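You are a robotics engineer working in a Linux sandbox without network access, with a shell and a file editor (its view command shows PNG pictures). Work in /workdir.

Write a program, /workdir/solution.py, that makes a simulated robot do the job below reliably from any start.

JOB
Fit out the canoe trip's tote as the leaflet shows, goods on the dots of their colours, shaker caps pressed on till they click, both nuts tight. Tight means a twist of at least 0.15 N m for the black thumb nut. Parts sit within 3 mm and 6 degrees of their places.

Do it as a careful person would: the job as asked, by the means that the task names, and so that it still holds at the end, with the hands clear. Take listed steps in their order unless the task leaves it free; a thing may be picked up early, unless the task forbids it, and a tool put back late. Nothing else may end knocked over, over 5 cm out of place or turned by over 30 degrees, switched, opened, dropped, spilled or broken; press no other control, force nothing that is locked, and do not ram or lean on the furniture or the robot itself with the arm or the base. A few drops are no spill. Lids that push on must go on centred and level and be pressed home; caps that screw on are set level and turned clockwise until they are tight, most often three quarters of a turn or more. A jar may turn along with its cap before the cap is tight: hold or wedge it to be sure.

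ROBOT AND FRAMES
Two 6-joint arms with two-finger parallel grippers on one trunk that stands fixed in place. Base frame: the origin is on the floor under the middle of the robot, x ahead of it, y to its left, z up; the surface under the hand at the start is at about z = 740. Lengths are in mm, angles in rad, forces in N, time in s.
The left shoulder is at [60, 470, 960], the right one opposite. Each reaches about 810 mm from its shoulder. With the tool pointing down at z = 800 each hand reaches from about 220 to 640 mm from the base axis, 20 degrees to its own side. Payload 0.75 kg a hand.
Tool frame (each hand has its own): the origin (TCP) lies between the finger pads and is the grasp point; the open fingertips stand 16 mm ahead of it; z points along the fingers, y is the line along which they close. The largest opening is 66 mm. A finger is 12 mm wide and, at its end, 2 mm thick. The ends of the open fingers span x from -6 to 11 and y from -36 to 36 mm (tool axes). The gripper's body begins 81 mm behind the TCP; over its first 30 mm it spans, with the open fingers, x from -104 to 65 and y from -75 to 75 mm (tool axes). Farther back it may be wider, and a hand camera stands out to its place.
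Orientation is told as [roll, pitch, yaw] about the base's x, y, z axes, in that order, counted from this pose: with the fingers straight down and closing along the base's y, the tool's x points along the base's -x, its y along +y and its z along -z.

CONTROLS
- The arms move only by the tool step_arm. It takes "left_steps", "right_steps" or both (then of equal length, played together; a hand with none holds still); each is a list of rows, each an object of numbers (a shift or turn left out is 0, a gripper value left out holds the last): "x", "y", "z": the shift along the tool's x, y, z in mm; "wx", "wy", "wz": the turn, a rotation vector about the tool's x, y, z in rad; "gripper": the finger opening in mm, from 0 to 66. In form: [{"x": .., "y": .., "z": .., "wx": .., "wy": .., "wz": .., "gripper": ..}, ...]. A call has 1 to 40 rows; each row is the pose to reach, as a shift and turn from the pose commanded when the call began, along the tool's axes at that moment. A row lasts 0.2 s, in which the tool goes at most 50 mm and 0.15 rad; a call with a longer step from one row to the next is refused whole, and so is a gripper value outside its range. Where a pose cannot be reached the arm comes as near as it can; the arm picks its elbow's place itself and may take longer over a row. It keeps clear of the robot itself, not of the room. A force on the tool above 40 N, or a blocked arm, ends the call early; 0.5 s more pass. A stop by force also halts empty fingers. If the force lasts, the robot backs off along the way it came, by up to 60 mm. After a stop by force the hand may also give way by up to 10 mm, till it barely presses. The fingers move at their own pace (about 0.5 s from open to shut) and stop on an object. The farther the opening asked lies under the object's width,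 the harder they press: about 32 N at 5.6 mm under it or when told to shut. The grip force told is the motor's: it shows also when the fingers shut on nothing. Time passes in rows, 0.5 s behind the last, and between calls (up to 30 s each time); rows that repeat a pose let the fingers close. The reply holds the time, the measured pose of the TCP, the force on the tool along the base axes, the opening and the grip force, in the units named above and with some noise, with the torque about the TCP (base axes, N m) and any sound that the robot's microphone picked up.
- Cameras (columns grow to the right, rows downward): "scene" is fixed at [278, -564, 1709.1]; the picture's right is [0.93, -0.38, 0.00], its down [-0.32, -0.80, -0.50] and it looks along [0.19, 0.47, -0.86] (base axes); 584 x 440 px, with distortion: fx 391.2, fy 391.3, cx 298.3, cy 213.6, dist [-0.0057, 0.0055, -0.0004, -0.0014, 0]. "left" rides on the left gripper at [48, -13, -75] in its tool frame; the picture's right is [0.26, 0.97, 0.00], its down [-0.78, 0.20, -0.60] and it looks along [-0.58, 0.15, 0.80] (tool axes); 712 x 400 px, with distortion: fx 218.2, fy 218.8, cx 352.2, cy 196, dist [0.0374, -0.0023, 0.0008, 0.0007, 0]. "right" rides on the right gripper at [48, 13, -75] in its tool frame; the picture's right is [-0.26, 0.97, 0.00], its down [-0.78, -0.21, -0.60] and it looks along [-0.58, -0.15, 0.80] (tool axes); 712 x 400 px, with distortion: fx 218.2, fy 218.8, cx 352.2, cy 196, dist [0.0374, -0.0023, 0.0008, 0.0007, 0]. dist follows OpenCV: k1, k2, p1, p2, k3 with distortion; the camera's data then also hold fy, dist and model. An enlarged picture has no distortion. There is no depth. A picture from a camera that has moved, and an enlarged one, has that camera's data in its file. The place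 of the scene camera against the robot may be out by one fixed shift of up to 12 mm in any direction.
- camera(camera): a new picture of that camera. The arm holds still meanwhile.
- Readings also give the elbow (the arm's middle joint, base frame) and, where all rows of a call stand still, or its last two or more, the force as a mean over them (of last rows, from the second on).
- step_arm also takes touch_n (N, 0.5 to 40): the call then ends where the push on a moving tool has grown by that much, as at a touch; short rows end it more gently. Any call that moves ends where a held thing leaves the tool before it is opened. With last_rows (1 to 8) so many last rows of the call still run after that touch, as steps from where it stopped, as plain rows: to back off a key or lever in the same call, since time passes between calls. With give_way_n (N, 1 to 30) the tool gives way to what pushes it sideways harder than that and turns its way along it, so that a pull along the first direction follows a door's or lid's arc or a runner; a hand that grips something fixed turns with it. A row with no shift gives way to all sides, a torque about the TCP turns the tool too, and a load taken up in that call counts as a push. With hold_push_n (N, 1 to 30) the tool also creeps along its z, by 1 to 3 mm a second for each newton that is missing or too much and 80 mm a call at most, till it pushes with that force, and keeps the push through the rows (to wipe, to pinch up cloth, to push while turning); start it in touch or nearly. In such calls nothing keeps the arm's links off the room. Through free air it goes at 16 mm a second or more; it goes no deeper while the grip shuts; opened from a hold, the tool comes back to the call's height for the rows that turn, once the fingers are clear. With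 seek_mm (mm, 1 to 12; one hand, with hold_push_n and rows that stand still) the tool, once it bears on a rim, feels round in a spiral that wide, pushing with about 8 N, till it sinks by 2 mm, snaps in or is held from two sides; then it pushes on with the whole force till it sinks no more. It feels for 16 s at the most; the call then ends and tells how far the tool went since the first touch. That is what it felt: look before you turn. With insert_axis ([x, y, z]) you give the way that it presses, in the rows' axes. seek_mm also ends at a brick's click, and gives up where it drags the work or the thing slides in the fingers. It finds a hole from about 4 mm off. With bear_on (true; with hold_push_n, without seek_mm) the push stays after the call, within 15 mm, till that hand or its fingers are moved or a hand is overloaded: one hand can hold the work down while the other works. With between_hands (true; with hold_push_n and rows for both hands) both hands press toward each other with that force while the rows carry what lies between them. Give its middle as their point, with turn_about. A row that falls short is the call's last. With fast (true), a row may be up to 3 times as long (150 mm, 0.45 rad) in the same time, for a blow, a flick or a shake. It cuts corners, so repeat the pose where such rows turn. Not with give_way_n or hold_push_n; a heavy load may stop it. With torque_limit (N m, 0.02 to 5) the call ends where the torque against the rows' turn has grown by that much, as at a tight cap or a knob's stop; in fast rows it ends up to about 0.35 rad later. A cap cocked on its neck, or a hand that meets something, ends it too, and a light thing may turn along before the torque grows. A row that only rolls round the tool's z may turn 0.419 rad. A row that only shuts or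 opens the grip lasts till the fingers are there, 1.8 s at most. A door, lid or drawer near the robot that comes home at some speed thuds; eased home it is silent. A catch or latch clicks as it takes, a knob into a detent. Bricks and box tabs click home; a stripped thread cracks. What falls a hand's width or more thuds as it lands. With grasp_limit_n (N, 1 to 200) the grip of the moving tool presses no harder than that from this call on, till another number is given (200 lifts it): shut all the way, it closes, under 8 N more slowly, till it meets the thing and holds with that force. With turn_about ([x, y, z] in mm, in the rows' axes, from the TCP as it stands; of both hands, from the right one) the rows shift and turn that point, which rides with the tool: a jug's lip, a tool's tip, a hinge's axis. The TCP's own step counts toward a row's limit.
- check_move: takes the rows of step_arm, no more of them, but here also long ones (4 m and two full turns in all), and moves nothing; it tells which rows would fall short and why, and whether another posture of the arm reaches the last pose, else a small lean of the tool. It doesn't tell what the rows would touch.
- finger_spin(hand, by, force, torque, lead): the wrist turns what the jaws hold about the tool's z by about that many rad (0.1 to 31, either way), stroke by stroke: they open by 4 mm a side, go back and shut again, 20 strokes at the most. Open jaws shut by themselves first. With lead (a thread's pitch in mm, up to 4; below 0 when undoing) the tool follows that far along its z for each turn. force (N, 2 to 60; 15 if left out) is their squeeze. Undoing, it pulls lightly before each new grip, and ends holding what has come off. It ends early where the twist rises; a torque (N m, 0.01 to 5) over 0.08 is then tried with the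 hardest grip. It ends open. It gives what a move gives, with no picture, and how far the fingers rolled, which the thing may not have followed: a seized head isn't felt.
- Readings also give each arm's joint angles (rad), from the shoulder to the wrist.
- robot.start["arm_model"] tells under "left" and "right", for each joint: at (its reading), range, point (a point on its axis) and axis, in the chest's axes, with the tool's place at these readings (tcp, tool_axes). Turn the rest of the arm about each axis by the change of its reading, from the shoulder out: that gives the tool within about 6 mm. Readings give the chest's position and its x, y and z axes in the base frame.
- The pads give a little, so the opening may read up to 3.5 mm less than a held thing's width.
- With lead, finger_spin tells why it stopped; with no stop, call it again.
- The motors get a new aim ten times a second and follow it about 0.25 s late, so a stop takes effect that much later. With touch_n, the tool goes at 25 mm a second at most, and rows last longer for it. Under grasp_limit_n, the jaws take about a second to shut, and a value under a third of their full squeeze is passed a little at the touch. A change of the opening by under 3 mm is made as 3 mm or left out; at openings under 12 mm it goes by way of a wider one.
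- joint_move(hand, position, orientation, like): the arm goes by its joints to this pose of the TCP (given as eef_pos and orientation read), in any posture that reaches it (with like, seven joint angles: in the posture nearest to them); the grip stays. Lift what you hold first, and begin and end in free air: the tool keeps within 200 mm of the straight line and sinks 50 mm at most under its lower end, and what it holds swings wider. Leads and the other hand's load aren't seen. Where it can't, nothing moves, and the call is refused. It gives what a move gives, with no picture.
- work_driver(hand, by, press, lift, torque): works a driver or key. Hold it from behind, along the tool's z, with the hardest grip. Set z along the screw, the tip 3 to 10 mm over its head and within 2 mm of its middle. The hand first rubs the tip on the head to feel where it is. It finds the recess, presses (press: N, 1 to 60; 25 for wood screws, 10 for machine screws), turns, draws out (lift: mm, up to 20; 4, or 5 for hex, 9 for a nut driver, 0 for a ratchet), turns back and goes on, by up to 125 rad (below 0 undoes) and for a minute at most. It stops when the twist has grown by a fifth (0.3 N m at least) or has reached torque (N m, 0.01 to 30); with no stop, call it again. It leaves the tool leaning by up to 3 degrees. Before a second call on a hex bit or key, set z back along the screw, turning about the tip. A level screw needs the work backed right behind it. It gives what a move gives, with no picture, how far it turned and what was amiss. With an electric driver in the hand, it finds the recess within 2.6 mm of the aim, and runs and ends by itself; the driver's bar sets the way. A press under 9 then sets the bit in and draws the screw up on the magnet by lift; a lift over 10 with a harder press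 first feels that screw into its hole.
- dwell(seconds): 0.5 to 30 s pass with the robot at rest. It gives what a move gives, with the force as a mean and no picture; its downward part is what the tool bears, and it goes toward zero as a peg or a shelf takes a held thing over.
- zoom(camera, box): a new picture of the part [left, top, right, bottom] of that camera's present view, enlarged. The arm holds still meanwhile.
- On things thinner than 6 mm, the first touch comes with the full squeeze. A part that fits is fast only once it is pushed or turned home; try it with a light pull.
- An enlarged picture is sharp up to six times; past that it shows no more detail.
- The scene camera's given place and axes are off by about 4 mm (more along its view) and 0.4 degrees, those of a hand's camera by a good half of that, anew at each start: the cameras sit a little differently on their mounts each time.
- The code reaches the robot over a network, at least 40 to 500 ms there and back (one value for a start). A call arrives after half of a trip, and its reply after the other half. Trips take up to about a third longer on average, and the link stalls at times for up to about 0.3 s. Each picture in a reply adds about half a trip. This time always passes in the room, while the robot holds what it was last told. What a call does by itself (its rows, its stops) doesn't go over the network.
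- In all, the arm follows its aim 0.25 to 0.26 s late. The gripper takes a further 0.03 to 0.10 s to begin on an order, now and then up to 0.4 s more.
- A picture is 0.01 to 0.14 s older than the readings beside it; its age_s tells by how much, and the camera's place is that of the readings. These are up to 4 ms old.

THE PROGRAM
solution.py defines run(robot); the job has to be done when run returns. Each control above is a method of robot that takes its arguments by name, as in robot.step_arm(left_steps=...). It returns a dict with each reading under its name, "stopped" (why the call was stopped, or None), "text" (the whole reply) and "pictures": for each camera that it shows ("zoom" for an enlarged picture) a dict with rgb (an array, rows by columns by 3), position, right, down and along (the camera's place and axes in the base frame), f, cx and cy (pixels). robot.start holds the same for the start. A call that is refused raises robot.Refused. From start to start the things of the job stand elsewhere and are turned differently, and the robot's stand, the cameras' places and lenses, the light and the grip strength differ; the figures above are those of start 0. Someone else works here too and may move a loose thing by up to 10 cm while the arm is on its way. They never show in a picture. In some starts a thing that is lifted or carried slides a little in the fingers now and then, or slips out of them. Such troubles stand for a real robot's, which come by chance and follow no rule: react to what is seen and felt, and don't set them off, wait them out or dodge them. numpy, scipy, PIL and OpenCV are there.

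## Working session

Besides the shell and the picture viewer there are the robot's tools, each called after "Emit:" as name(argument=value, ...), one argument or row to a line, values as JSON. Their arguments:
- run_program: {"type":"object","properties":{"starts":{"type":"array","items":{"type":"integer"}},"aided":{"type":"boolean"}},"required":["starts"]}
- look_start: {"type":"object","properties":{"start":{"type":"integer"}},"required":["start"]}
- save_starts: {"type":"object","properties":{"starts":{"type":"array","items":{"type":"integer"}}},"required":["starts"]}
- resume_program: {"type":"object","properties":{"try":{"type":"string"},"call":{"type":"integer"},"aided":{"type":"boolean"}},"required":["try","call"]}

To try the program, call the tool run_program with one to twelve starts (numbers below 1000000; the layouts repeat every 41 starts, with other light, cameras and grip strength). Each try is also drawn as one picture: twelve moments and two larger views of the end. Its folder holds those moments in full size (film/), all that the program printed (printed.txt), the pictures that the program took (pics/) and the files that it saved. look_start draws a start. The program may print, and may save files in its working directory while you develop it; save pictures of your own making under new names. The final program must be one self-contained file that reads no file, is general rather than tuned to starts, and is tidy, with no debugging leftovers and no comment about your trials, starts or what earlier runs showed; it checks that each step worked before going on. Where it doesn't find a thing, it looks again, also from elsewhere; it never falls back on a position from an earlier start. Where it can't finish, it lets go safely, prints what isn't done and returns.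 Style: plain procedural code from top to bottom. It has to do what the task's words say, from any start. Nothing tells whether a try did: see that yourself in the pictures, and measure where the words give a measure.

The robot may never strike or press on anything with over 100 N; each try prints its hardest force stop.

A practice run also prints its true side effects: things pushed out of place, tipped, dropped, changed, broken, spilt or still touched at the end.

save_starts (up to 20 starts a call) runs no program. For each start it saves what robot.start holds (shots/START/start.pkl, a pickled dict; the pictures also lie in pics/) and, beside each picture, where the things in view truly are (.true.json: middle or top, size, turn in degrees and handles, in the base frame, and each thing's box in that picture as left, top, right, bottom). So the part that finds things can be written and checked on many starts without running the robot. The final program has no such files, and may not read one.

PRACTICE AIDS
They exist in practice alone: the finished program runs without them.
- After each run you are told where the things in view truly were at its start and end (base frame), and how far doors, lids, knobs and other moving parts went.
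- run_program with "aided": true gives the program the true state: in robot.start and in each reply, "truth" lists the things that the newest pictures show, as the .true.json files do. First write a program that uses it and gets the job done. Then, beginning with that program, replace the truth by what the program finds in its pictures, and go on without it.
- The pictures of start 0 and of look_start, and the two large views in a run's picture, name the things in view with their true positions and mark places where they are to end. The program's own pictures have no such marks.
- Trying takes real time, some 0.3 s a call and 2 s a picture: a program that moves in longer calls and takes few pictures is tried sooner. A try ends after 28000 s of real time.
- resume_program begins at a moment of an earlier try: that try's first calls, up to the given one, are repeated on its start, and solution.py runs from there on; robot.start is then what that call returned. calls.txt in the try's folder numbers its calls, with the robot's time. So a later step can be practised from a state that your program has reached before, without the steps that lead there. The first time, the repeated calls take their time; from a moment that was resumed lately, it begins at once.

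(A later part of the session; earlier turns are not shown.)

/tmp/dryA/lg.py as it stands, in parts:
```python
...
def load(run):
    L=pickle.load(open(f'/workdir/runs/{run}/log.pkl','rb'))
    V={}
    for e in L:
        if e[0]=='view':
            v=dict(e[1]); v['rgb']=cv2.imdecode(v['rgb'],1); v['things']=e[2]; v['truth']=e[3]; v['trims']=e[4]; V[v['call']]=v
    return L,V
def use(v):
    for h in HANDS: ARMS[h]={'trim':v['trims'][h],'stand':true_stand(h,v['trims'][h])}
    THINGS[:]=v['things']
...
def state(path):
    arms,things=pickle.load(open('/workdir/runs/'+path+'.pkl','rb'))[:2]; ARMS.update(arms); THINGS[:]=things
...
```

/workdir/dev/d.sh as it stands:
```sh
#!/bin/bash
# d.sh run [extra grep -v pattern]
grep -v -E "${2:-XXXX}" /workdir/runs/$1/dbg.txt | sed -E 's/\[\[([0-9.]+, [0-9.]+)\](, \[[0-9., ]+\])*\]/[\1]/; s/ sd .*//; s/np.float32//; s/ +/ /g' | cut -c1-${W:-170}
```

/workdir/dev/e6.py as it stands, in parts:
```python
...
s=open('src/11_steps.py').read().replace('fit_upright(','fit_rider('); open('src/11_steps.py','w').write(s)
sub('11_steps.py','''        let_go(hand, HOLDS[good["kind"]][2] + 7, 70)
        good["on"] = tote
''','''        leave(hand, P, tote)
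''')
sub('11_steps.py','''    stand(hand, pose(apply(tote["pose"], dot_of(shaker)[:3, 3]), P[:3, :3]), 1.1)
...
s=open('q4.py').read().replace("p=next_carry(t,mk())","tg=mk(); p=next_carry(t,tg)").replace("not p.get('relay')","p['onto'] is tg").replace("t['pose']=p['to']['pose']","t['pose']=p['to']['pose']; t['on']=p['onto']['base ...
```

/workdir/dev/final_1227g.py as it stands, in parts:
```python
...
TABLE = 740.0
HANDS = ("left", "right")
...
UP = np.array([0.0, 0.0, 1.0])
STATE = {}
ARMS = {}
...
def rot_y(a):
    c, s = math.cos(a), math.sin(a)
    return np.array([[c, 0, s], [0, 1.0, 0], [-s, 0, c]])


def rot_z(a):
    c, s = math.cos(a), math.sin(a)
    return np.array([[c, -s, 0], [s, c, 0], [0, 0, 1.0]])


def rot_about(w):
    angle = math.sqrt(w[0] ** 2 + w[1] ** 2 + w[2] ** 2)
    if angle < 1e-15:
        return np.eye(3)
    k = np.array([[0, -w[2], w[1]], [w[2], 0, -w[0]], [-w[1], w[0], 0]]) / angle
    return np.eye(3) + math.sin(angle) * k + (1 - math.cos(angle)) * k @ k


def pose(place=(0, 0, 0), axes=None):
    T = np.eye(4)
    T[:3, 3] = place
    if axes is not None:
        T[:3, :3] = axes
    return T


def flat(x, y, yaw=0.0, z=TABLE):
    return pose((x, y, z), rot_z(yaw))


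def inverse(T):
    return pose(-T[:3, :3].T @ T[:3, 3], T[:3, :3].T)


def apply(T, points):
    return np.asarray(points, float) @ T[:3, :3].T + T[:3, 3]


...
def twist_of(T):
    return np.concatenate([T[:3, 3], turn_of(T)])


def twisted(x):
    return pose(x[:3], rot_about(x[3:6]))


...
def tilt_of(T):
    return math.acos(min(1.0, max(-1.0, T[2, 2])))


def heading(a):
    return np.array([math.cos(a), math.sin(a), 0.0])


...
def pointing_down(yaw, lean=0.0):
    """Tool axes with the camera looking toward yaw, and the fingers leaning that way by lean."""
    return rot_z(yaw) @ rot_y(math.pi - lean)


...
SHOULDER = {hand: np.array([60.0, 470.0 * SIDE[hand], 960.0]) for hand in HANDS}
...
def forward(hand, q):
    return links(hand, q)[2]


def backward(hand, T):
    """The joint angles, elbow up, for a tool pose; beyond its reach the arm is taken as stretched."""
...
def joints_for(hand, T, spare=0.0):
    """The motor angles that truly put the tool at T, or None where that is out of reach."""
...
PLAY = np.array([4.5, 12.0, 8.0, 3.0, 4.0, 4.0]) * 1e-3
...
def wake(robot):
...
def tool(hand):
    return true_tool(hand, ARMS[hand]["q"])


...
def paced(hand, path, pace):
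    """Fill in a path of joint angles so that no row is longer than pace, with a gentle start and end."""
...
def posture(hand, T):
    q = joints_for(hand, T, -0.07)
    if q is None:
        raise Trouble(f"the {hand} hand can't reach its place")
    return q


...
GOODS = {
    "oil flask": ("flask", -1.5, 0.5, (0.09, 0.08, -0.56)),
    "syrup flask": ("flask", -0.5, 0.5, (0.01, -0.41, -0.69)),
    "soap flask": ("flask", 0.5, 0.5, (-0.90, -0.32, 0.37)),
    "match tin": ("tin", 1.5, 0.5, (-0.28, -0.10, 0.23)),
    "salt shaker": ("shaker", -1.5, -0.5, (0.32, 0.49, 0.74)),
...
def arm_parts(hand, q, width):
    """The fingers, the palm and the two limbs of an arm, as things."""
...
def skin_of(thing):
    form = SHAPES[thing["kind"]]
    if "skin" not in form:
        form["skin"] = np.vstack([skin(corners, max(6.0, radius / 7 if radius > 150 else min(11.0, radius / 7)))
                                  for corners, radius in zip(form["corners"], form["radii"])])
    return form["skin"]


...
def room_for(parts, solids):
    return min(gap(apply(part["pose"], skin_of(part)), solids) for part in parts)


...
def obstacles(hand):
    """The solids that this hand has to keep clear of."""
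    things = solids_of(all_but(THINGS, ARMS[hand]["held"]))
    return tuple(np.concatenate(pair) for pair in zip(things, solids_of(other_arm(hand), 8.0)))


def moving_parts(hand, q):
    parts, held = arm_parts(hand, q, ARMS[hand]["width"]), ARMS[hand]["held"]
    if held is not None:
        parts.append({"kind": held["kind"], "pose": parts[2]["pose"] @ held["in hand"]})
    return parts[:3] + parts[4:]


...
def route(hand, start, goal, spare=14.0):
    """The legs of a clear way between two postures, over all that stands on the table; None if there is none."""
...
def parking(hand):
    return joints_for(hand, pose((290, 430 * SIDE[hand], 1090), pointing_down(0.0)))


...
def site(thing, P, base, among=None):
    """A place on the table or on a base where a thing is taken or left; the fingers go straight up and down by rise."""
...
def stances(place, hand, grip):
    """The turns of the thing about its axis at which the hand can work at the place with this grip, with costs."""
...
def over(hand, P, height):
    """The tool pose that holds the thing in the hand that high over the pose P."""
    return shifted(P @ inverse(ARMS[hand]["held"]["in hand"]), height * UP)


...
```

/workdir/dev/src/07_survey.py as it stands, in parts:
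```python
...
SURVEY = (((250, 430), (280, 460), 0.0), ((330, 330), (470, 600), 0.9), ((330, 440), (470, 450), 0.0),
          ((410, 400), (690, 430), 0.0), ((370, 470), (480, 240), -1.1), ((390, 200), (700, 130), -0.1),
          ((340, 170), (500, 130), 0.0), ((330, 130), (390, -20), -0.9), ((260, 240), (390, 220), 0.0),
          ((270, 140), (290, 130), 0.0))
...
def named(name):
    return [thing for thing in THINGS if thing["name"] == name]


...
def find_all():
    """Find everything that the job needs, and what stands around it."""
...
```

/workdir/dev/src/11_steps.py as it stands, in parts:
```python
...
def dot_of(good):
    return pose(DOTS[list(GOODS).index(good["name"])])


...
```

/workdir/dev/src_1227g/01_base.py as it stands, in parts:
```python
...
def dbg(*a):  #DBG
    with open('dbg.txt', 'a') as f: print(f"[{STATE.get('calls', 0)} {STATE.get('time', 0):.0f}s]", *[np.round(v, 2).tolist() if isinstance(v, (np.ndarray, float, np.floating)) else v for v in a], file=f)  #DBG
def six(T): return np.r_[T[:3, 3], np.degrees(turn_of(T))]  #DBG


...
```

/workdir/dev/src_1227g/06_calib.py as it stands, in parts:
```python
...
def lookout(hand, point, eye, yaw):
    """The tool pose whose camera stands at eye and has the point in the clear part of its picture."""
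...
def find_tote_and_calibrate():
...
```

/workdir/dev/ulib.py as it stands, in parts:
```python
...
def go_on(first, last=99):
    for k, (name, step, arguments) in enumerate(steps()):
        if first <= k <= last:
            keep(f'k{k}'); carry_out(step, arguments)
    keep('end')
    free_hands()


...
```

```bash
cd /workdir/dev; echo 121; W=200 ./d.sh 064_start121 'dots|sight|calib|search |either' | awk -F'[][ ]' '($2>=562 && $2<=575)' | head -12; echo 122;  W=220 ./d.sh 064_start122 'dots|sight|calib|settle|either' | awk -F'[][ ]' '($2>=612 && $2<=770)' | head -60
```

```text
121
[563 1159s] fit tote 0.81 1395 moved [-0.03, 0.18, 0.24, 0.08, -0.02, 0.05]
[563 1159s] rider salt shaker 0.77 [0.25, 0.02, 0.45]
[563 1159s] on dot salt shaker 0.44
[563 1159s] KEEP k12
[563 1159s] plan chili shaker right 0.27 18.0 True [475.0, 23.01, 740.0]
[565 1168s] fit chili shaker 0.68 369 moved [0.28, 1.12, -1.16, 0.2, 0.31, 0.0]
[568 1174s] settle right 2 0.34 [0.05]
[569 1176s] gripped chili shaker 46.4 [-0.05, 0.35, 0.55, -0.25, -0.43, -0.21]
[571 1186s] TROUBLE row 1 steps farther than a row can; nothing moved ['carry_out', 'put_good', 'fetch', 'set_down', 'travel', 'follow', 'play_rows', 'call', '_answer']
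[571 1186s] KEEP trouble570
[572 1186s] held chili shaker [0.76, 375.0] 0.0 slid [0.71, 0.02, 2.62, -0.74, 0.23, 0.25] base [0.71, 0.02, 2.62, -0.74, 0.23, 0.25]
[575 1197s] held chili shaker [0.64, 377.0] 0.0 slid [-0.09, 0.05, 0.18, -0.11, -0.04, 0.04] base [-0.09, 0.05, 0.18, -0.11, -0.04, 0.04]
122
[612 1163s] press 14 [-1.2, -1.04, -1.41] [3.0, 4.7, 17.8]
[613 1165s] !! right ['heard: snap']
[613 1165s] press 18 [-0.96, -1.61, -2.4] [-1.2, -3.7, 19.4]
[620 1178s] lower -2.5 [-0.32, 0.18, 2.6, 0.14, 0.1, -0.09] [-2.6, -8.5, 6.8]
[624 1182s] fit tote 0.78 1191 moved [0.42, -0.11, 0.61, -0.09, -0.01, -0.04]
[624 1182s] rider salt shaker 0.24 [-1.73, -0.76, 0.02]
[627 1191s] fit tote 0.8 1758 moved [0.13, 0.7, 0.63, 0.09, 0.02, -0.07]
[627 1191s] rider salt shaker 0.38 [-0.5, -1.24, -0.0]
[627 1191s] TROUBLE the salt shaker doesn't show in the tote ['carry_out', 'put_cap', 'sits_on_dot']
[627 1191s] KEEP trouble626
[671 1245s] search bar 0.0 [0.7200000286102295]
[671 1245s] search capped shaker 0.0 []
[671 1245s] search capped shaker 9.0 [0.7300000190734863]
[671 1245s] search cap 0.0 [0.6700000166893005]
[671 1245s] search nut 0.0 [0.699999988079071, 0.6600000262260437]
[671 1245s] plan salt shaker left 0.73 12.0 False [296.62, 164.9, 748.11]
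[673 1256s] fit tote 0.66 1105 moved [-0.79, 0.22, -0.58, 0.07, 0.22, 0.03]
[673 1256s] rider salt shaker 0.72 [-0.38, -0.05, -0.73]
[677 1264s] gripped salt shaker 46.6 [0.36, -1.09, 1.29, 0.16, 0.01, -0.19]
[678 1265s] !! left ['stopped in row 5 (left hand): the held thing left the tool; the commanded pose is now the measured one']
[678 1265s] TROUBLE the left hand was stopped on its way up ['carry_out', 'put_cap', 'put_good', 'fetch', 'take', 'lift']
[678 1265s] KEEP trouble677
[724 1321s] search bar 0.0 [0.7200000286102295]
[724 1321s] search capped shaker 0.0 []
[724 1321s] search capped shaker 9.0 [0.7200000286102295]
[724 1321s] search cap 0.0 [0.6899999976158142]
[724 1321s] search nut 0.0 [0.6899999976158142, 0.6600000262260437]
[724 1321s] pick up salt shaker left [-0.45, 0.0, 77.1, -179.75, 0.0, 9.42] 47.8 [293.58, 159.79, 825.94, -87.37, 151.34, 4.58]
[726 1332s] askew fit [0.68, 0.57, 0.52] [1.84, 0.18, 0.66, 0.38, -0.95, 0.0]
[731 1340s] gripped salt shaker 46.2 [0.39, 0.05, 0.83, -0.16, 0.37, 0.05]
[733 1342s] held salt shaker [0.62, 339.0] 0.0 slid [-0.33, 0.29, 0.68, -0.41, -0.85, 0.04] base [-0.33, 0.29, 0.68, -0.41, -0.85, 0.04]
[735 1343s] held salt shaker [0.63, 276.0] 0.72 slid [-0.24, 0.1, 0.25, -0.27, 0.26, 0.04] base [0.15, -0.03, -0.65, 0.09, -0.01, 0.02]
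[739 1349s] lower -2.5 [-0.25, 0.27, 0.41, 0.23, 0.04, -0.04] [0.0, 1.1, 11.6]
[743 1354s] fit tote 0.71 1228 moved [-0.09, 0.12, -0.57, 0.14, 0.04, -0.07]
[743 1354s] rider salt shaker 0.66 [1.2, -0.47, 0.18]
[743 1354s] on dot salt shaker 1.64
[743 1354s] plan salt shaker left 0.84 6.0 False [296.62, 165.6, 748.42]
[745 1356s] fit tote 0.66 1227 moved [-0.16, -0.07, -0.4, 0.04, 0.09, 0.12]
[745 1356s] rider salt shaker 0.66 [-0.86, -0.59, 0.31]
[750 1365s] gripped salt shaker 46.2 [0.23, 0.11, 0.59, -0.26, 0.04, 0.19]
[751 1367s] !! left ['stopped in row 6 (left hand): the held thing left the tool; the commanded pose is now the measured one']
[751 1367s] TROUBLE the left hand was stopped on its way up ['carry_out', 'put_cap', 'put_good', 'fetch', 'take', 'lift']
[751 1367s] KEEP trouble750
```

```bash
cd /workdir/dev; cat > q74.py <<'EOF'
from lg import *
state('064_start121/trouble570')
h='right'; t=ARMS[h]['held']; print(np.round(ARMS[h]['q'],2),np.round(ARMS[h]['aim'],2),np.round(tool(h)[:3,3]),np.round(t['home'][0][:3,3]))
now=ARMS[h]['q'].copy()
P=t['home'][0]; start=posture(h,over(h,P,site(t,P,None)['rise']))
sp=site(t,flat(475,23.01),None); st=stances(sp,h,inverse(t['in hand'])); 
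for b in sorted(st,key=lambda s:s['cost']+0.03*(s['q'][5]-start[5])**2)[:1]:
    goal=posture(h,over(h,b['pose'],sp['rise'])); legs=route(h,start,goal)
    rows=[q for path in legs for q in paced(h,path,25.)+[path[-1]]]
    print(len(rows),[len(l) for l in legs])
    for k in range(len(rows)):
        d=twist_of(inverse(forward(h,rows[k-1] if k else start))@forward(h,rows[k]))
        if k%4==0 or 37<k<43: print(k,np.round(rows[k],2),round(np.linalg.norm(d[:3])),round(np.linalg.norm(d[3:]),3))
state('064_start114/trouble640'); print('114'); h='right'; print(np.round(ARMS[h]['q'],2),np.round(tool(h)[:3,3]),[ (np.round(t['pose'][:3,3]).tolist()) for t in named('cap')], np.round(six(named('tote')[0]['pose'])), room_for(moving_parts(h,ARMS[h]['q']),obstacles(h)))
EOF
python3 q74.py; W=200 ./d.sh 064_start114 'dots|sight|calib|settle|either' | awk -F'[][ ]' '($2>=636 && $2<=690)' | head
```

```text
[ 0.88  1.01  0.75 -0.02  1.06 -0.03] [ 0.88  1.01  0.75 -0.02  1.06 -0.03] [474.  12. 822.] [ 434. -523.  739.]
41 [12, 60, 12]
0 [-0.14  0.1   2.18  0.02  0.48 -0.02] 12 0.001
4 [-0.14 -0.07  2.03  0.02  0.81 -0.02] 23 0.002
8 [-0.07 -0.02  1.91  0.03  0.88 -0.02] 25 0.047
12 [ 0.1   0.15  1.64  0.03  0.97 -0.03] 25 0.045
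16 [ 0.27  0.32  1.38  0.03  1.05 -0.03] 25 0.043
20 [ 0.43  0.48  1.14  0.03  1.13 -0.04] 25 0.042
24 [ 0.59  0.63  0.9   0.03  1.2  -0.04] 25 0.041
28 [ 0.74  0.79  0.66  0.03  1.28 -0.05] 25 0.04
32 [ 0.88  0.92  0.46  0.02  1.34 -0.05] 12 0.02
36 [ 0.88  0.94  0.6   0.02  1.2  -0.05] 23 0.011
38 [ 0.88  0.96  0.71  0.02  1.1  -0.05] 23 0.011
39 [ 0.88  0.97  0.73  0.02  1.07 -0.05] 11 0.005
40 [ 0.88  0.97  0.73  0.02  1.07 -0.05] 0 0.0
114
[ 1.    1.04  0.37  0.02  1.44 -0.26] [408.  74. 924.] [[452.0, -453.0, 740.0], [564.0, -356.0, 740.0]] [368.  48. 740.  -0.   0.  78.] 30.0
[637 1291s] lower -2.5 [0.71, -0.44, -0.16, -0.01, -0.12, 0.31] [-1.8, -2.7, -1.2]
[641 1295s] fit tote 0.73 1366 moved [0.03, -0.34, -0.42, -0.15, 0.17, 0.17]
[641 1295s] rider cinnamon shaker 0.82 [-1.34, -1.06, 0.62]
[641 1295s] on dot cinnamon shaker 0.88
[641 1295s] KEEP k15
[641 1295s] plan cap right 0.23 0.0 False [379.22, -54.32, 825.34]
[641 1295s] TROUBLE the right hand finds no clear way ['carry_out', 'put_cap', 'fetch', 'take', 'grasp', 'travel']
[641 1295s] KEEP trouble640
[685 1354s] search bar 0.0 [0.7599999904632568]
[685 1354s] search cap 0.0 [0.7799999713897705, 0.7699999809265137]
```

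```bash
cd /workdir/dev; cat > q75.py <<'EOF'
from lg import *
import glob,re
rows=[]
for d in sorted(glob.glob('/workdir/runs/06[24]_start*')):
    run=d.split('/')[-1]
    L=pickle.load(open(d+'/log.pkl','rb')); seen=set()
    for e in L:
        if e[0]!='view': continue
        v,things=e[1],e[2]
        tote=[t for t in things if t['name']=='tote']
        for t in things:
            if tote and t['name'] in GOODS and 'in hand' in t and not t.get('on') and t['kind']!='capped shaker' and t['name'] not in seen and np.linalg.norm((v['tool']@t['in hand'])[:3,3]-t['pose'][:3,3])<0.5 and v['width']<55:
                m=t['pose'][:3,3]-(tote[0]['pose']@dot_of(t))[:3,3]-72*UP
                if np.linalg.norm(m[:2])<45:
                    seen.add(t['name']); rows.append((m,run,v['call'],t['name'],np.linalg.norm(t['home'][0][:2,3]-t['pose'][:2,3]),np.degrees(tilt_of(t['pose']))))
M=np.array([r[0] for r in rows]); print(len(M),M.mean(0).round(1),M.std(0).round(1),np.percentile(np.linalg.norm(M,axis=1),[50,90,97,100]).round(1), np.percentile(M[:,2],[0,3,10,50,90,100]).round(1))
for r in sorted(rows,key=lambda r:-np.linalg.norm(r[0]))[:10]: print(r[0].round(1),*r[1:4],round(r[4]),round(r[5],1))
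EOF
python3 q75.py; grep -h "joints allow" -r /workdir/runs/064_start121/*.txt | head -3
```

```text
188 [ 1.4 -1.2 -3. ] [2.  2.2 5.9] [ 5.  11.9 17.6 29. ] [-28.3 -17.  -10.7  -1.8   3.5  14.2]
[  0.4  -6.2 -28.3] 064_start112 478 pepper shaker 415 2.9
[ -2.6  -6.8 -19.1] 064_start122 459 pepper shaker 466 2.3
[  4.3  -3.7 -18.9] 062_start233 288 syrup flask 562 2.9
[  1.4  -5.  -18.2] 064_start112 504 cinnamon shaker 327 1.8
[  3.5  -5.5 -17.4] 064_start114 373 soap flask 579 2.3
[ -3.4  -3.3 -16.9] 062_start232 399 salt shaker 453 1.7
[ -1.7  -4.1 -17. ] 064_start118 275 syrup flask 533 2.3
[  1.7  -5.3 -14.2] 062_start229 550 salt shaker 450 1.7
[  0.4  -4.9 -13.8] 062_start233 410 cinnamon shaker 500 2.3
[ 1.5  2.7 14.2] 062_start234 263 syrup flask 379 2.0
```

```bash
cd /workdir/dev; cat > u70.py <<'EOF'


class Spy:
    def __init__(self, robot):
        self.r = robot; self.C = {}; self.rec = []
    def __getattr__(self, k): return getattr(self.r, k)
    def step_arm(self, **kw):
        for h in HANDS:
            if h not in self.C: self.C[h] = forward(h, ARMS[h]['q'])
        h = 'left' if 'left_steps' in kw else 'right'
        before = (ARMS[h]['q'].copy(), ARMS[h]['aim'].copy(), ARMS[h]['slack'].copy(), self.C[h].copy())
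        reply = self.r.step_arm(**kw)
        rows = np.array([[r.get(k, 0.0) for k in ('x', 'y', 'z', 'wx', 'wy', 'wz')] for r in kw[h + '_steps']])
        self.C[h] = self.C[h] @ twisted(rows[-1])
        axes = Rotation.from_euler("xyz", reply[h + "_orientation"]).as_matrix() @ pointing_down(0.0)
        b = ARMS[h]['bias']; M = pose(np.array(reply[h + '_eef_pos']) + b[:3], rot_about(b[3:]) @ axes)
        extra = [l for l in reply['text'].split('\n') if not l.startswith(('time_s', 'left_', 'right_', 'chest', 'stops so far'))]
        self.rec.append((STATE['calls'] + 1, h, before, rows, self.C[h].copy(), M, extra, ARMS[h]['held'] and ARMS[h]['held']['name']))
        if 'now the measured' in reply['text']: self.C[h] = M
        return reply


def run(robot):
    spy = Spy(robot)
    try:
        wake(spy); find_tote_and_calibrate(); find_all(); go_on(0, 10)
    except Exception: dbg(traceback.format_exc()[-900:])
    finally: pickle.dump(spy.rec, open('rec.pkl', 'wb'))
EOF
./build.sh "ulib.py u70.py"; grep -n "bias" src/06_calib.py
```

```text
2891 ../solution.py
```

Emit:
run_program(
  starts=[112],
)

```text
start 112: the program ran to its end; ended at 1039 s after 469 calls; force stops 0; side effects: none; picture: runs/065_start112/film.png
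truly, at the start (base frame, mm): plywood tote middle [494.0, 46.0, 828.0], turned 99.0 degrees; long divider middle [420.0, 270.0, 778.0], turned 0.0 degrees; short divider middle [420.0, 310.0, 778.0], turned 0.0 degrees; short divider middle [420.0, 350.0, 778.0], turned 0.0 degrees; short divider middle [420.0, 390.0, 778.0], turned 0.0 degrees; salt shaker middle [351.0, 107.0, 782.0], turned 160.0 degrees; pepper shaker middle [430.0, -426.0, 782.0], turned -120.0 degrees; cinnamon shaker middle [426.0, -272.0, 782.0], turned -105.0 degrees; chili shaker middle [291.0, -312.0, 782.0], turned 127.0 degrees; oil flask middle [454.0, -193.0, 797.0], turned -37.0 degrees; syrup flask middle [536.0, -349.0, 797.0], turned 149.0 degrees; soap flask middle [651.0, -238.0, 797.0], turned 16.0 degrees; match tin middle [557.0, -435.0, 787.0], turned 37.0 degrees; carrying bar middle [268.0, 67.0, 748.0], turned -93.0 degrees; shaker cap middle [330.0, -99.0, 747.0], turned -88.0 degrees; shaker cap middle [342.0, -212.0, 747.0], turned -52.0 degrees
truly, at the end (base frame, mm): plywood tote middle [401.0, 34.0, 828.0], turned 79.0 degrees; long divider middle [401.0, 34.0, 779.0], turned -101.0 degrees; short divider middle [388.0, -31.0, 779.0], turned -11.0 degrees; short divider middle [401.0, 34.0, 779.0], turned -11.0 degrees; short divider middle [415.0, 98.0, 779.0], turned -12.0 degrees; salt shaker middle [555.0, 324.0, 782.0], turned -170.0 degrees; pepper shaker middle [426.0, -5.0, 791.0], turned -42.0 degrees; cinnamon shaker middle [440.0, 59.0, 791.0], turned -58.0 degrees; chili shaker middle [291.0, -312.0, 782.0], turned 127.0 degrees; oil flask middle [350.0, -56.0, 806.0], turned -9.0 degrees; syrup flask middle [362.0, 8.0, 806.0], turned -163.0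 degrees; soap flask middle [375.0, 74.0, 806.0], turned 52.0 degrees; match tin middle [388.0, 138.0, 796.0], turned 95.0 degrees; carrying bar middle [481.0, 475.0, 748.0], turned 0.0 degrees; shaker cap middle [254.0, -149.0, 747.0], turned -89.0 degrees; shaker cap middle [342.0, -212.0, 747.0], turned -52.0 degrees
```

```bash
cd /workdir/dev; cat > q76.py <<'EOF'
from lg import *
import collections,re
R=pickle.load(open('/workdir/runs/065_start112/rec.pkl','rb'))
print(collections.Counter(re.sub(r'[-0-9.]+','#',l) for r in R for l in r[6]))
for c,h,(q0,aim0,sl0,C0),rows,C,M,extra,held in R:
    qc,qm=backward(h,C),backward(h,M)
    want=forward(h,aim0+sl0)@twisted(rows[-1])
    if len(rows)>14 and c>90 or extra and c>90: print(c,h[0],len(rows),'qm',np.round(qm,2),'o',np.round((qc-qm)*1e3).astype(int),'miss',np.round(M[:3,3]-want[:3,3]).astype(int),'X' if extra else '',(held or '')[:6])
EOF
python3 q76.py | head -70
```

```text
Counter({"left joints allow a turn about the tool's z of: [#, #]": 192, "right joints allow a turn about the tool's z of: [#, #]": 163})
91 l 16 qm [ 0.9   0.54  1.52 -0.02  1.12  0.06] o [ 0  6 10 -5  3 -4] miss [ 2  2 -1] X 
93 l 3 qm [ 0.89  0.58  1.55 -0.01  1.04  0.06] o [ 2  5 13  2 -6 -4] miss [4 0 8] X 
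94 l 7 qm [ 0.9   0.6   1.55 -0.01  1.    0.06] o [-9  4 15 -3 -7 -6] miss [ 0 -5  7] X 
95 l 8 qm [ 0.89  0.59  1.56 -0.01  1.    0.06] o [-7  8 10 -4 -1 -3] miss [ 2 -4  8] X 
96 l 6 qm [ 0.89  0.59  1.56 -0.01  1.    0.05] o [-6  7  9 -5  1  0] miss [ 1 -4  7] X 
97 l 5 qm [ 0.89  0.52  1.53 -0.01  1.11  0.05] o [ -6 -19 -11  -3   4  -2] miss [ -4   3 -10] X salt s
98 l 33 qm [ 0.28  0.7   1.2   0.01  1.26 -0.05] o [  4 -30  14 -19  -8   1] miss [ 1 -1 -6] X salt s
100 l 9 qm [ 0.29  0.74  1.26 -0.01  1.15 -0.05] o [  7   3   4 -27  -1  16] miss [ 3 -2 10] X salt s
101 l 8 qm [ 0.29  0.74  1.26 -0.01  1.15 -0.03] o [  6   3   1 -25   1   8] miss [3 0 8] X salt s
102 l 4 qm [ 0.29  0.75  1.26 -0.01  1.14 -0.04] o [  1   8   2 -21  -7  -1] miss [ 3 -1 11] X salt s
103 l 3 qm [ 0.29  0.75  1.26 -0.01  1.14 -0.04] o [  1   8   2 -18  -8   0] miss [ 3 -1 11] X 
104 l 5 qm [ 0.29  0.68  1.23 -0.02  1.25 -0.03] o [  8 -17 -21 -21   8   4] miss [-4  3 -9] X 
105 l 15 qm [ 0.17 -0.43  1.89 -0.01  1.68  0.19] o [  5   3  -7 -18  10  14] miss [ 1 -2  1] X 
106 r 18 qm [0.93 0.61 1.63 0.03 0.89 0.14] o [ 1  6 10  6 -6  2] miss [ 3 -1  2] X 
108 r 2 qm [0.93 0.64 1.64 0.04 0.84 0.15] o [10  5  8  5 -7  2] miss [5 1 6] X 
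109 r 7 qm [0.94 0.66 1.64 0.03 0.81 0.15] o [ -6   5  12  11 -10 -11] miss [0 7 8] X 
110 r 8 qm [0.94 0.66 1.64 0.04 0.81 0.14] o [-4  7 10  8 -9 -7] miss [2 5 8] X 
111 r 6 qm [0.94 0.66 1.64 0.04 0.81 0.14] o [-3  4  8  8 -5 -4] miss [2 5 6] X 
112 r 3 qm [0.94 0.6  1.65 0.04 0.87 0.14] o [ -3 -19 -12   7   2  -5] miss [-5 -4 -9] X cap
113 r 6 qm [1.01 0.4  2.02 0.03 0.69 0.23] o [  9 -19   8   5   0   7] miss [ 5  1 -2] X cap
115 r 8 qm [1.02 0.46 2.02 0.03 0.63 0.25] o [ -6   6  11  20  -7 -21] miss [0 6 7] X cap
116 r 5 qm [1.02 0.48 2.03 0.04 0.6  0.23] o [ -7  12   8  16  -8 -19] miss [0 6 8] X cap
117 r 3 qm [1.02 0.48 2.03 0.04 0.59 0.23] o [ -7   8   6  20   0 -20] miss [1 5 6] X 
118 r 3 qm [1.02 0.4  2.03 0.04 0.68 0.23] o [  4 -19  -3  11  -4  -6] miss [-1 -5 -6] X 
119 r 17 qm [ 0.14 -0.43  1.91  0.07  1.63  0.23] o [  0  -4 -18 -10   5   3] miss [-2  0 -8] X 
120 l 20 qm [ 0.88  1.08  0.55 -0.02  1.57  2.64] o [  2 -34  52  -5 -24   3] miss [  6   5 -12] X 
122 l 3 qm [ 0.88  1.07  0.55 -0.02  1.56  2.64] o [  1 -32  47  -4 -17   3] miss [2 0 1] X 
123 l 4 qm [ 0.88  1.07  0.68 -0.01  1.41  2.64] o [  5 -14  25   3  -7   1] miss [5 2 5] X 
124 l 8 qm [ 0.89  1.09  0.67 -0.01  1.4   2.64] o [  6  -5  26  -6 -11   0] miss [ 4 -1 11] X 
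125 l 8 qm [ 0.89  1.09  0.68 -0.01  1.41  2.64] o [  5  -8  19  -6 -15   4] miss [1 1 6] X 
126 l 8 qm [ 0.89  1.08  0.68 -0.01  1.39  2.64] o [ 7  4 18 -9 -6  7] miss [ 5 -3 14] X 
127 l 8 qm [ 0.89  1.1   0.66 -0.01  1.41  2.64] o [  6 -10  36  -7 -22   6] miss [ 4 -1  9] X 
128 l 3 qm [ 0.89  1.1   0.66 -0.01  1.41  2.64] o [  6  -8  33  -8 -19   5] miss [ 4 -2  9] X 
129 l 17 qm [ 0.99  0.8   1.25 -0.02  1.11  2.42] o [ 25 -29  19   4  -5 -13] miss [12  7 -6] X tote
130 l 5 qm [ 1.01  0.79  1.26 -0.01  1.12  2.41] o [ 26 -29  11   8  -2 -15] miss [ 2  4 -6] X tote
131 l 3 qm [ 1.02  0.79  1.26 -0.01  1.11  2.4 ] o [ 19 -28 -10   3  -7 -15] miss [-5  4 -9] X tote
132 l 3 qm [ 1.03  0.79  1.25 -0.01  1.11  2.4 ] o [  4 -20  -4   2  -5 -11] miss [-5 -1 -2] X 
133 l 6 qm [ 1.05  0.69  1.2  -0.01  1.25  2.4 ] o [  5 -21  -7   2   1  -6] miss [-5 -1 -3] X 
134 l 3 qm [ 1.05  0.69  1.2  -0.01  1.25  2.4 ] o [  4 -20  -6   3   3  -7] miss [ 1  3 -8] X 
135 l 15 qm [ 1.23  0.68  1.03 -0.48  1.5   1.16] o [  2 -19  -5   2  -3  -9] miss [ 1  2 -7] X 
137 l 20 qm [ 1.09  0.61  1.62 -0.01  0.92 -0.5 ] o [ -6   8  10   3   1 -12] miss [ 1 -8  8] X 
139 l 3 qm [ 1.09  0.61  1.62 -0.    0.93 -0.5 ] o [-5  7 10  2 -1 -7] miss [ 0 -4  7] X 
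140 l 3 qm [ 1.09  0.65  1.63 -0.01  0.9  -0.5 ] o [ 1  8  7  0 -4 -2] miss [ 2 -2  6] X 
141 l 7 qm [ 1.1   0.68  1.62 -0.02  0.87 -0.49] o [ -8   4  18   9  -9 -15] miss [ 1 -8  8] X 
142 l 8 qm [ 1.1   0.67  1.62 -0.02  0.86 -0.49] o [ -9   5  17  11  -8 -15] miss [ 1 -6  8] X 
143 l 6 qm [ 1.09  0.67  1.63 -0.01  0.86 -0.5 ] o [ -6   4  12   4   0 -12] miss [ 1 -5  6] X 
144 l 3 qm [ 1.09  0.61  1.63 -0.01  0.93 -0.5 ] o [ -7 -20  -4   5   0  -7] miss [-4  5 -9] X bar
145 l 40 qm [-0.02  0.52  1.78  0.02  0.87  0.01] o [  3   1   0 -25   3   9] miss [ 2 -3  0] X bar
146 l 2 qm [ 0.    0.53  1.78 -0.01  0.85  0.01] o [  3   0   3 -31  -1  20] miss [ 5 -3  7] X bar
148 l 8 qm [-0.    0.58  1.79 -0.01  0.79  0.02] o [-10  -3   5 -29  -2  11] miss [ 5 -3  6] X bar
149 l 8 qm [-0.01  0.58  1.79 -0.01  0.79  0.02] o [-10  -3   7 -25  -7   9] miss [ 5 -1  7] X bar
150 l 5 qm [-0.01  0.59  1.79 -0.01  0.77  0.01] o [ -9   3   6 -32  -7  16] miss [ 6 -1  9] X bar
151 l 3 qm [-0.01  0.59  1.79 -0.01  0.77  0.01] o [ -9   3   7 -32  -7  15] miss [ 6 -2  9] X 
152 l 4 qm [-0.01  0.53  1.78 -0.    0.85  0.01] o [ -7 -28  -6 -29  -2  11] miss [-4 -2 -7] X 
153 l 17 qm [ 0.55  0.33  1.93 -0.04  0.9   0.6 ] o [  3   5   6 -15   4   9] miss [4 3 3] X 
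154 l 3 qm [ 0.55  0.33  1.93 -0.04  0.9   0.6 ] o [  3   5   5 -15   5   7] miss [ 3 -1  6] X 
156 l 3 qm [ 0.55  0.33  1.93 -0.04  0.9   0.6 ] o [  3   4   6 -15   5   8] miss [ 4 -1  6] X 
157 l 3 qm [ 0.55  0.38  1.93 -0.02  0.85  0.58] o [ 1  8  6 -9  0  1] miss [ 3 -1  7] X 
158 l 7 qm [ 0.55  0.41  1.95 -0.01  0.8   0.57] o [  5  11   0 -23   8  16] miss [ 4 -1  6] X 
159 l 3 qm [ 0.55  0.41  1.95 -0.02  0.8   0.59] o [  2  10   1 -14   7   2] miss [ 4 -1  6] X 
160 l 4 qm [ 0.56  0.32  1.92 -0.02  0.93  0.59] o [  2 -13 -14 -15   4   4] miss [-4  3 -6] X long d
161 l 37 qm [ 0.87  0.73  1.14 -0.01  1.29 -0.57] o [ 3  5 13 -8 -5  0] miss [ 5 -1  7] X long d
162 r 20 qm [ 1.49  0.64  1.27 -0.86  1.33  2.7 ] o [-3  2 -4 11  1 -6] miss [ 1 -3 -4] X 
165 l 8 qm [ 0.85  0.72  1.15  0.04  1.26 -0.91] o [ -8 -24   3  -2  -6 -11] miss [-4  0 -9] X long d
168 l 1 qm [ 0.84  0.72  1.15  0.04  1.26 -0.92] o [ -4 -22  -8  -4  -2  -6] miss [-2  2 -8] X long d
169 l 8 qm [ 0.84  0.73  1.16  0.04  1.23 -0.91] o [ -8   8   6  -3   2 -12] miss [ 0 -5 11] X long d
170 l 8 qm [ 0.84  0.73  1.16  0.04  1.23 -0.92] o [-7  9  4 -1  2 -7] miss [ 1 -3 10] X long d
171 l 8 qm [ 0.84  0.74  1.16  0.04  1.24 -0.92] o [-6  5  9 -3 -2 -6] miss [ 1 -3  8] X long d
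172 l 6 qm [ 0.84  0.75  1.17  0.04  1.21 -0.92] o [-3  6  6 -5 -1 -6] miss [ 1 -2  8] X long dTraceback (most recent call last):
  File "/workdir/dev/q76.py", line 8, in <module>
    if len(rows)>14 and c>90 or extra and c>90: print(c,h[0],len(rows),'qm',np.round(qm,2),'o',np.round((qc-qm)*1e3).astype(int),'miss',np.round(M[:3,3]-want[:3,3]).astype(int),'X' if extra else '',(held or '')[:6])
                                                ~~~~~^^^^^^^^^^^^^^^^^^^^^^^^^^^^^^^^^^^^^^^^^^^^^^^^^^^^^^^^^^^^^^^^^^^^^^^^^^^^^^^^^^^^^^^^^^^^^^^^^^^^^^^^^^^^^^^^^^^^^^^^^^^^^^^^^^^^^^^^^^^^^^^^^^^^^^^^^^^^^^^^^^
BrokenPipeError: [Errno 32] Broken pipe
```

```bash
cd /workdir/dev; cat > q76.py <<'EOF'
from lg import *
R=pickle.load(open('/workdir/runs/065_start112/rec.pkl','rb'))
cur=[];b=[];c_=[]
for c,h,(q0,aim0,sl0,C0),rows,C,M,extra,held in R:
    qc,qm=backward(h,C),backward(h,M)
    if len(rows)<12 or c<90: continue
    W=forward(h,aim0+sl0)@twisted(rows[-1]); qw=backward(h,W)
    lead=np.clip(4*(qw-backward(h,forward(h,aim0+sl0)@twisted(rows[-4]))),-PLAY,PLAY); goal=qw-lead
    o0=backward(h,C0)-aim0-sl0; o1=qc-qm-lead
    m=M[:3,3]-forward(h,goal)[:3,3]; mb=forward(h,goal+o0-o1)[:3,3]-forward(h,goal)[:3,3]; mc=forward(h,goal-o1)[:3,3]-forward(h,goal)[:3,3]
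    cur.append(m); b.append(mb); c_.append(mc)
    if max(np.linalg.norm(m),np.linalg.norm(mb))>10: print(c,h[0],len(rows),'q0',np.round(q0,1),'q1',np.round(qm,1),'o0',np.round(o0*1e3).astype(int),'o1',np.round(o1*1e3).astype(int),'miss',np.round(m).astype(int),np.round(mb).astype(int),np.round(mc).astype(int),(held or '')[:6])
for a in (cur,b,c_): a=np.array(a); print(len(a),a.mean(0).round(1),a.std(0).round(1),np.abs(a).max(0).round(1))
EOF
python3 q76.py | head -70
```

```text
120 l 20 q0 [ 0.2 -0.4  1.9 -0.   1.7  0.2] q1 [ 0.9  1.1  0.5 -0.   1.6  2.6] o0 [ 10  15 -15 -21   6  10] o1 [  4 -22  44  -5 -20   3] miss [ 7  6 -8] [ 2 -3 -4] [ 3 -1  0] 
129 l 17 q0 [ 0.9  1.1  0.7 -0.   1.4  2.6] q1 [ 1.   0.8  1.3 -0.   1.1  2.4] o0 [  1 -17  17  -4  -9   0] o1 [ 21 -17  11   7  -1  -9] miss [11  6 -2] [10  7 -2] [10  6 -6] tote
162 r 20 q0 [ 0.1 -0.4  1.9  0.1  1.6  0.2] q1 [ 1.5  0.6  1.3 -0.9  1.3  2.7] o0 [  4   8 -10 -13   1  -1] o1 [  1 -10 -12  14   5 -10] miss [  3  -5 -12] [ 2  1 -7] [ 2 -2 -7] 
195 l 31 q0 [ 0.5  0.2  2.1 -0.1  0.8  0.6] q1 [ 1.1  0.9  0.8 -0.1  1.4  0.9] o0 [ -1  -1  -4 -20   5   7] o1 [-2 11  4  4 -2 -6] miss [1 1 5] [ 5  1 10] [ 1 -2  8] short 
398 l 20 q0 [ 0.1 -0.4  1.9  0.   1.7  0.2] q1 [ 1.2  0.7  1.1 -0.   1.4 -0.5] o0 [ 19  16 -17 -19  10  17] o1 [  4  -3   0   7   4 -10] miss [ 5  4 -9] [-2 -3 -5] [ 4  1 -2] 
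424 r 34 q0 [ 0.   0.1  2.1  0.2  0.7 -0.7] q1 [ 0.8  1.   0.7  0.2  1.5 -1.1] o0 [  3  -5 -13 -17   7  19] o1 [  2 -42  -8  11   8  -2] miss [  5  -5 -27] [  2  -4 -22] [  0  -5 -28] pepper
457 r 31 q0 [ 0.4  0.1  2.2  0.7  0.4 -1. ] q1 [ 0.8  1.   0.7  0.5  1.2 -0.9] o0 [-4 -5 -2  1 -3 -4] o1 [  1 -15  -9   4   2   3] miss [ 3 -4 -9] [ 2 -3 -9] [ -1  -3 -13] cinnam
469 r 17 q0 [ 0.8  1.   0.5  0.5  1.4 -0.8] q1 [ 0.1 -0.5  1.9  0.1  1.6  0.2] o0 [ -3 -42  61  11 -39 -15] o1 [  8  13 -15  -9   5  11] miss [-7 -3 -5] [-11  -1 -10] [-3 -1 -1] 
41 [ 0.8 -0.2 -3.8] [3.3 3.3 5.4] [10.5  6.2 26.5]
41 [ 0.1  0.7 -0.8] [3.4 2.7 5.4] [11.   7.1 21.6]
41 [-0.6 -0.6 -4.4] [2.5 1.9 5.4] [10.3  6.3 27.7]
```

```bash
cd /workdir/dev; cp -r src src_1227h; cat > q77.py <<'EOF'
from lg import *
state('064_start117/k0')
h='right'; s=-1
for attempt in range(3):
    out=[]; prev=parking(h)
    for (ex,ey),(x,y),yaw in SURVEY:
        eye=np.array([ex,s*ey,1160.0])+60*min(attempt,1)*heading(s*(2.1*attempt-0.5))
        q=joints_for(h,lookout(h,(x,s*y,TABLE),eye,s*yaw))
        if q is None: out.append(None); continue
        m=[]
        for u in np.linspace(prev,q,8):
            back=SHOULDER[h]+rot_z(u[0])@rot_y(u[1])@(0,0,300)
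            m.append((min(apply(p['pose'],skin_of(p))[:,1].min() for p in arm_parts(h,u,66)),back[1]-50))
        prev=q; out.append(np.round(np.min(m,0)+644).astype(int).tolist())
    print(attempt,out)
L,V=load('064_start117'); v=V[203]; use(v); q=v['q']; print(apply(inverse(named('table')[0]['pose']),SHOULDER[h]+rot_z(q[0])@rot_y(q[1])@(0,0,300)))
EOF
python3 q77.py; grep -n "def lookout" -A14 src/05_vision.py src/06_calib.py | cut -d- -f3- | head -20; grep -n "def overall" -A4 src/05_vision.py; grep -n "def outline" -A28 src/05_vision.py; grep -n "sweep\|park\|route\|travel" src/06_calib.py
```

```text
0 [[111, 103], [111, 96], [116, 97], [116, 119], [114, 122], [114, 122], [121, 152], [117, 160], [117, 93], [119, 93]]
1 [[66, 103], [66, 100], [55, 100], [55, 125], [40, 125], [40, 122], [126, 125], [121, 126], [98, 78], [98, 78]]
2 [[79, 66], [78, 60], [95, 68], [106, 95], [116, 103], [116, 104], [120, 144], [116, 156], [116, 77], [118, 77]]
[-272.039268   -652.25382861  466.24797756]
src/06_calib.py:112:def lookout(hand, point, eye, yaw):
    """The tool pose whose camera stands at eye and has the point in the clear part of its picture."""
    sight = (np.asarray(point, float) - eye) / np.linalg.norm(np.asarray(point, float) - eye)
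    axes = pointing_down(yaw)
    clear = axes @ np.array([-math.sin(0.17), 0.0, math.cos(0.17)])
    turn = np.cross(clear, sight)
    axes = rot_about(turn / (np.linalg.norm(turn) + 1e-9) * math.acos(min(1.0, clear @ sight))) @ axes
    return pose(eye - axes @ MOUNT[hand][:3, 3], axes)


def calibration_stands(hand, tote, count):
    """Joint angles that differ as much as they can and from which the hand sees the dots."""
    rng = np.random.default_rng(2)
    dots, stands = apply(tote["pose"], DOTS), []
    for _ in range(2500):
215:def overall(shares):
216-    """The share of all the edge points of several things that found an edge."""
217-    shares = np.reshape(shares, (-1, 2))
218-    return shares[:, 0] @ shares[:, 1] / (shares[:, 1].sum() + 5)
219-
66:def outline(view, thing, others):
67-    """The visible edge points of a thing: their places, their pixels and the edges' normals in the picture."""
68-    form, eye = SHAPES[thing["kind"]], view["pose"][:3, 3]
69-    rows = [form["edges"]]
70-    near = apply(inverse(thing["pose"]), eye)
71-    for a, ra, b, rb in form["barrels"]:
72-        axis = np.subtract(b, a)
73-        share = (near - a) @ axis / (axis @ axis)
74-        aside = near - a - share * axis
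75-        reach, radius = np.linalg.norm(aside), ra + (rb - ra) * share
76-        if abs(radius) < reach:
77-            for s in (-1, 1):
78-                out = rot_about(axis / np.linalg.norm(axis) * s * math.acos(radius / reach)) @ aside / reach
79-                rows.append(edge(a + ra * out, b + rb * out))
80-    rows = np.vstack(rows)
81-    points = apply(thing["pose"], rows[:, :3])
82-    pixels = project(view, points)
83-    along = project(view, points + rows[:, 3:] @ thing["pose"][:3, :3].T) - pixels
84-    length = np.linalg.norm(along, axis=1)
85-    keep = np.flatnonzero(in_frame(view, pixels) & (length > 4 * SPREAD[:len(rows)]))
86-    keep = keep[~hidden(points[keep], eye, solids_of([thing], -0.4))]
87-    keep = keep[~hidden(points[keep], eye, solids_of(all_but(others, thing), -0.3))]
88-    keep = keep[~covered(view, points[keep])]
89-    along = along[keep] / length[keep, None]
90-    return points[keep], pixels[keep], np.column_stack([along[:, 1], -along[:, 0]])
91-
92-
93-def edge_profiles(view, pixels, normals, reach, coarse):
94-    """The colour contrast across each edge point, in half steps from -reach to reach; a step is coarse pixels."""
149:        park(hand)
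159:            sweep(hand, [q], 40.0)
169:            sweep(hand, [q], 40.0)
179:        park(hand)
```

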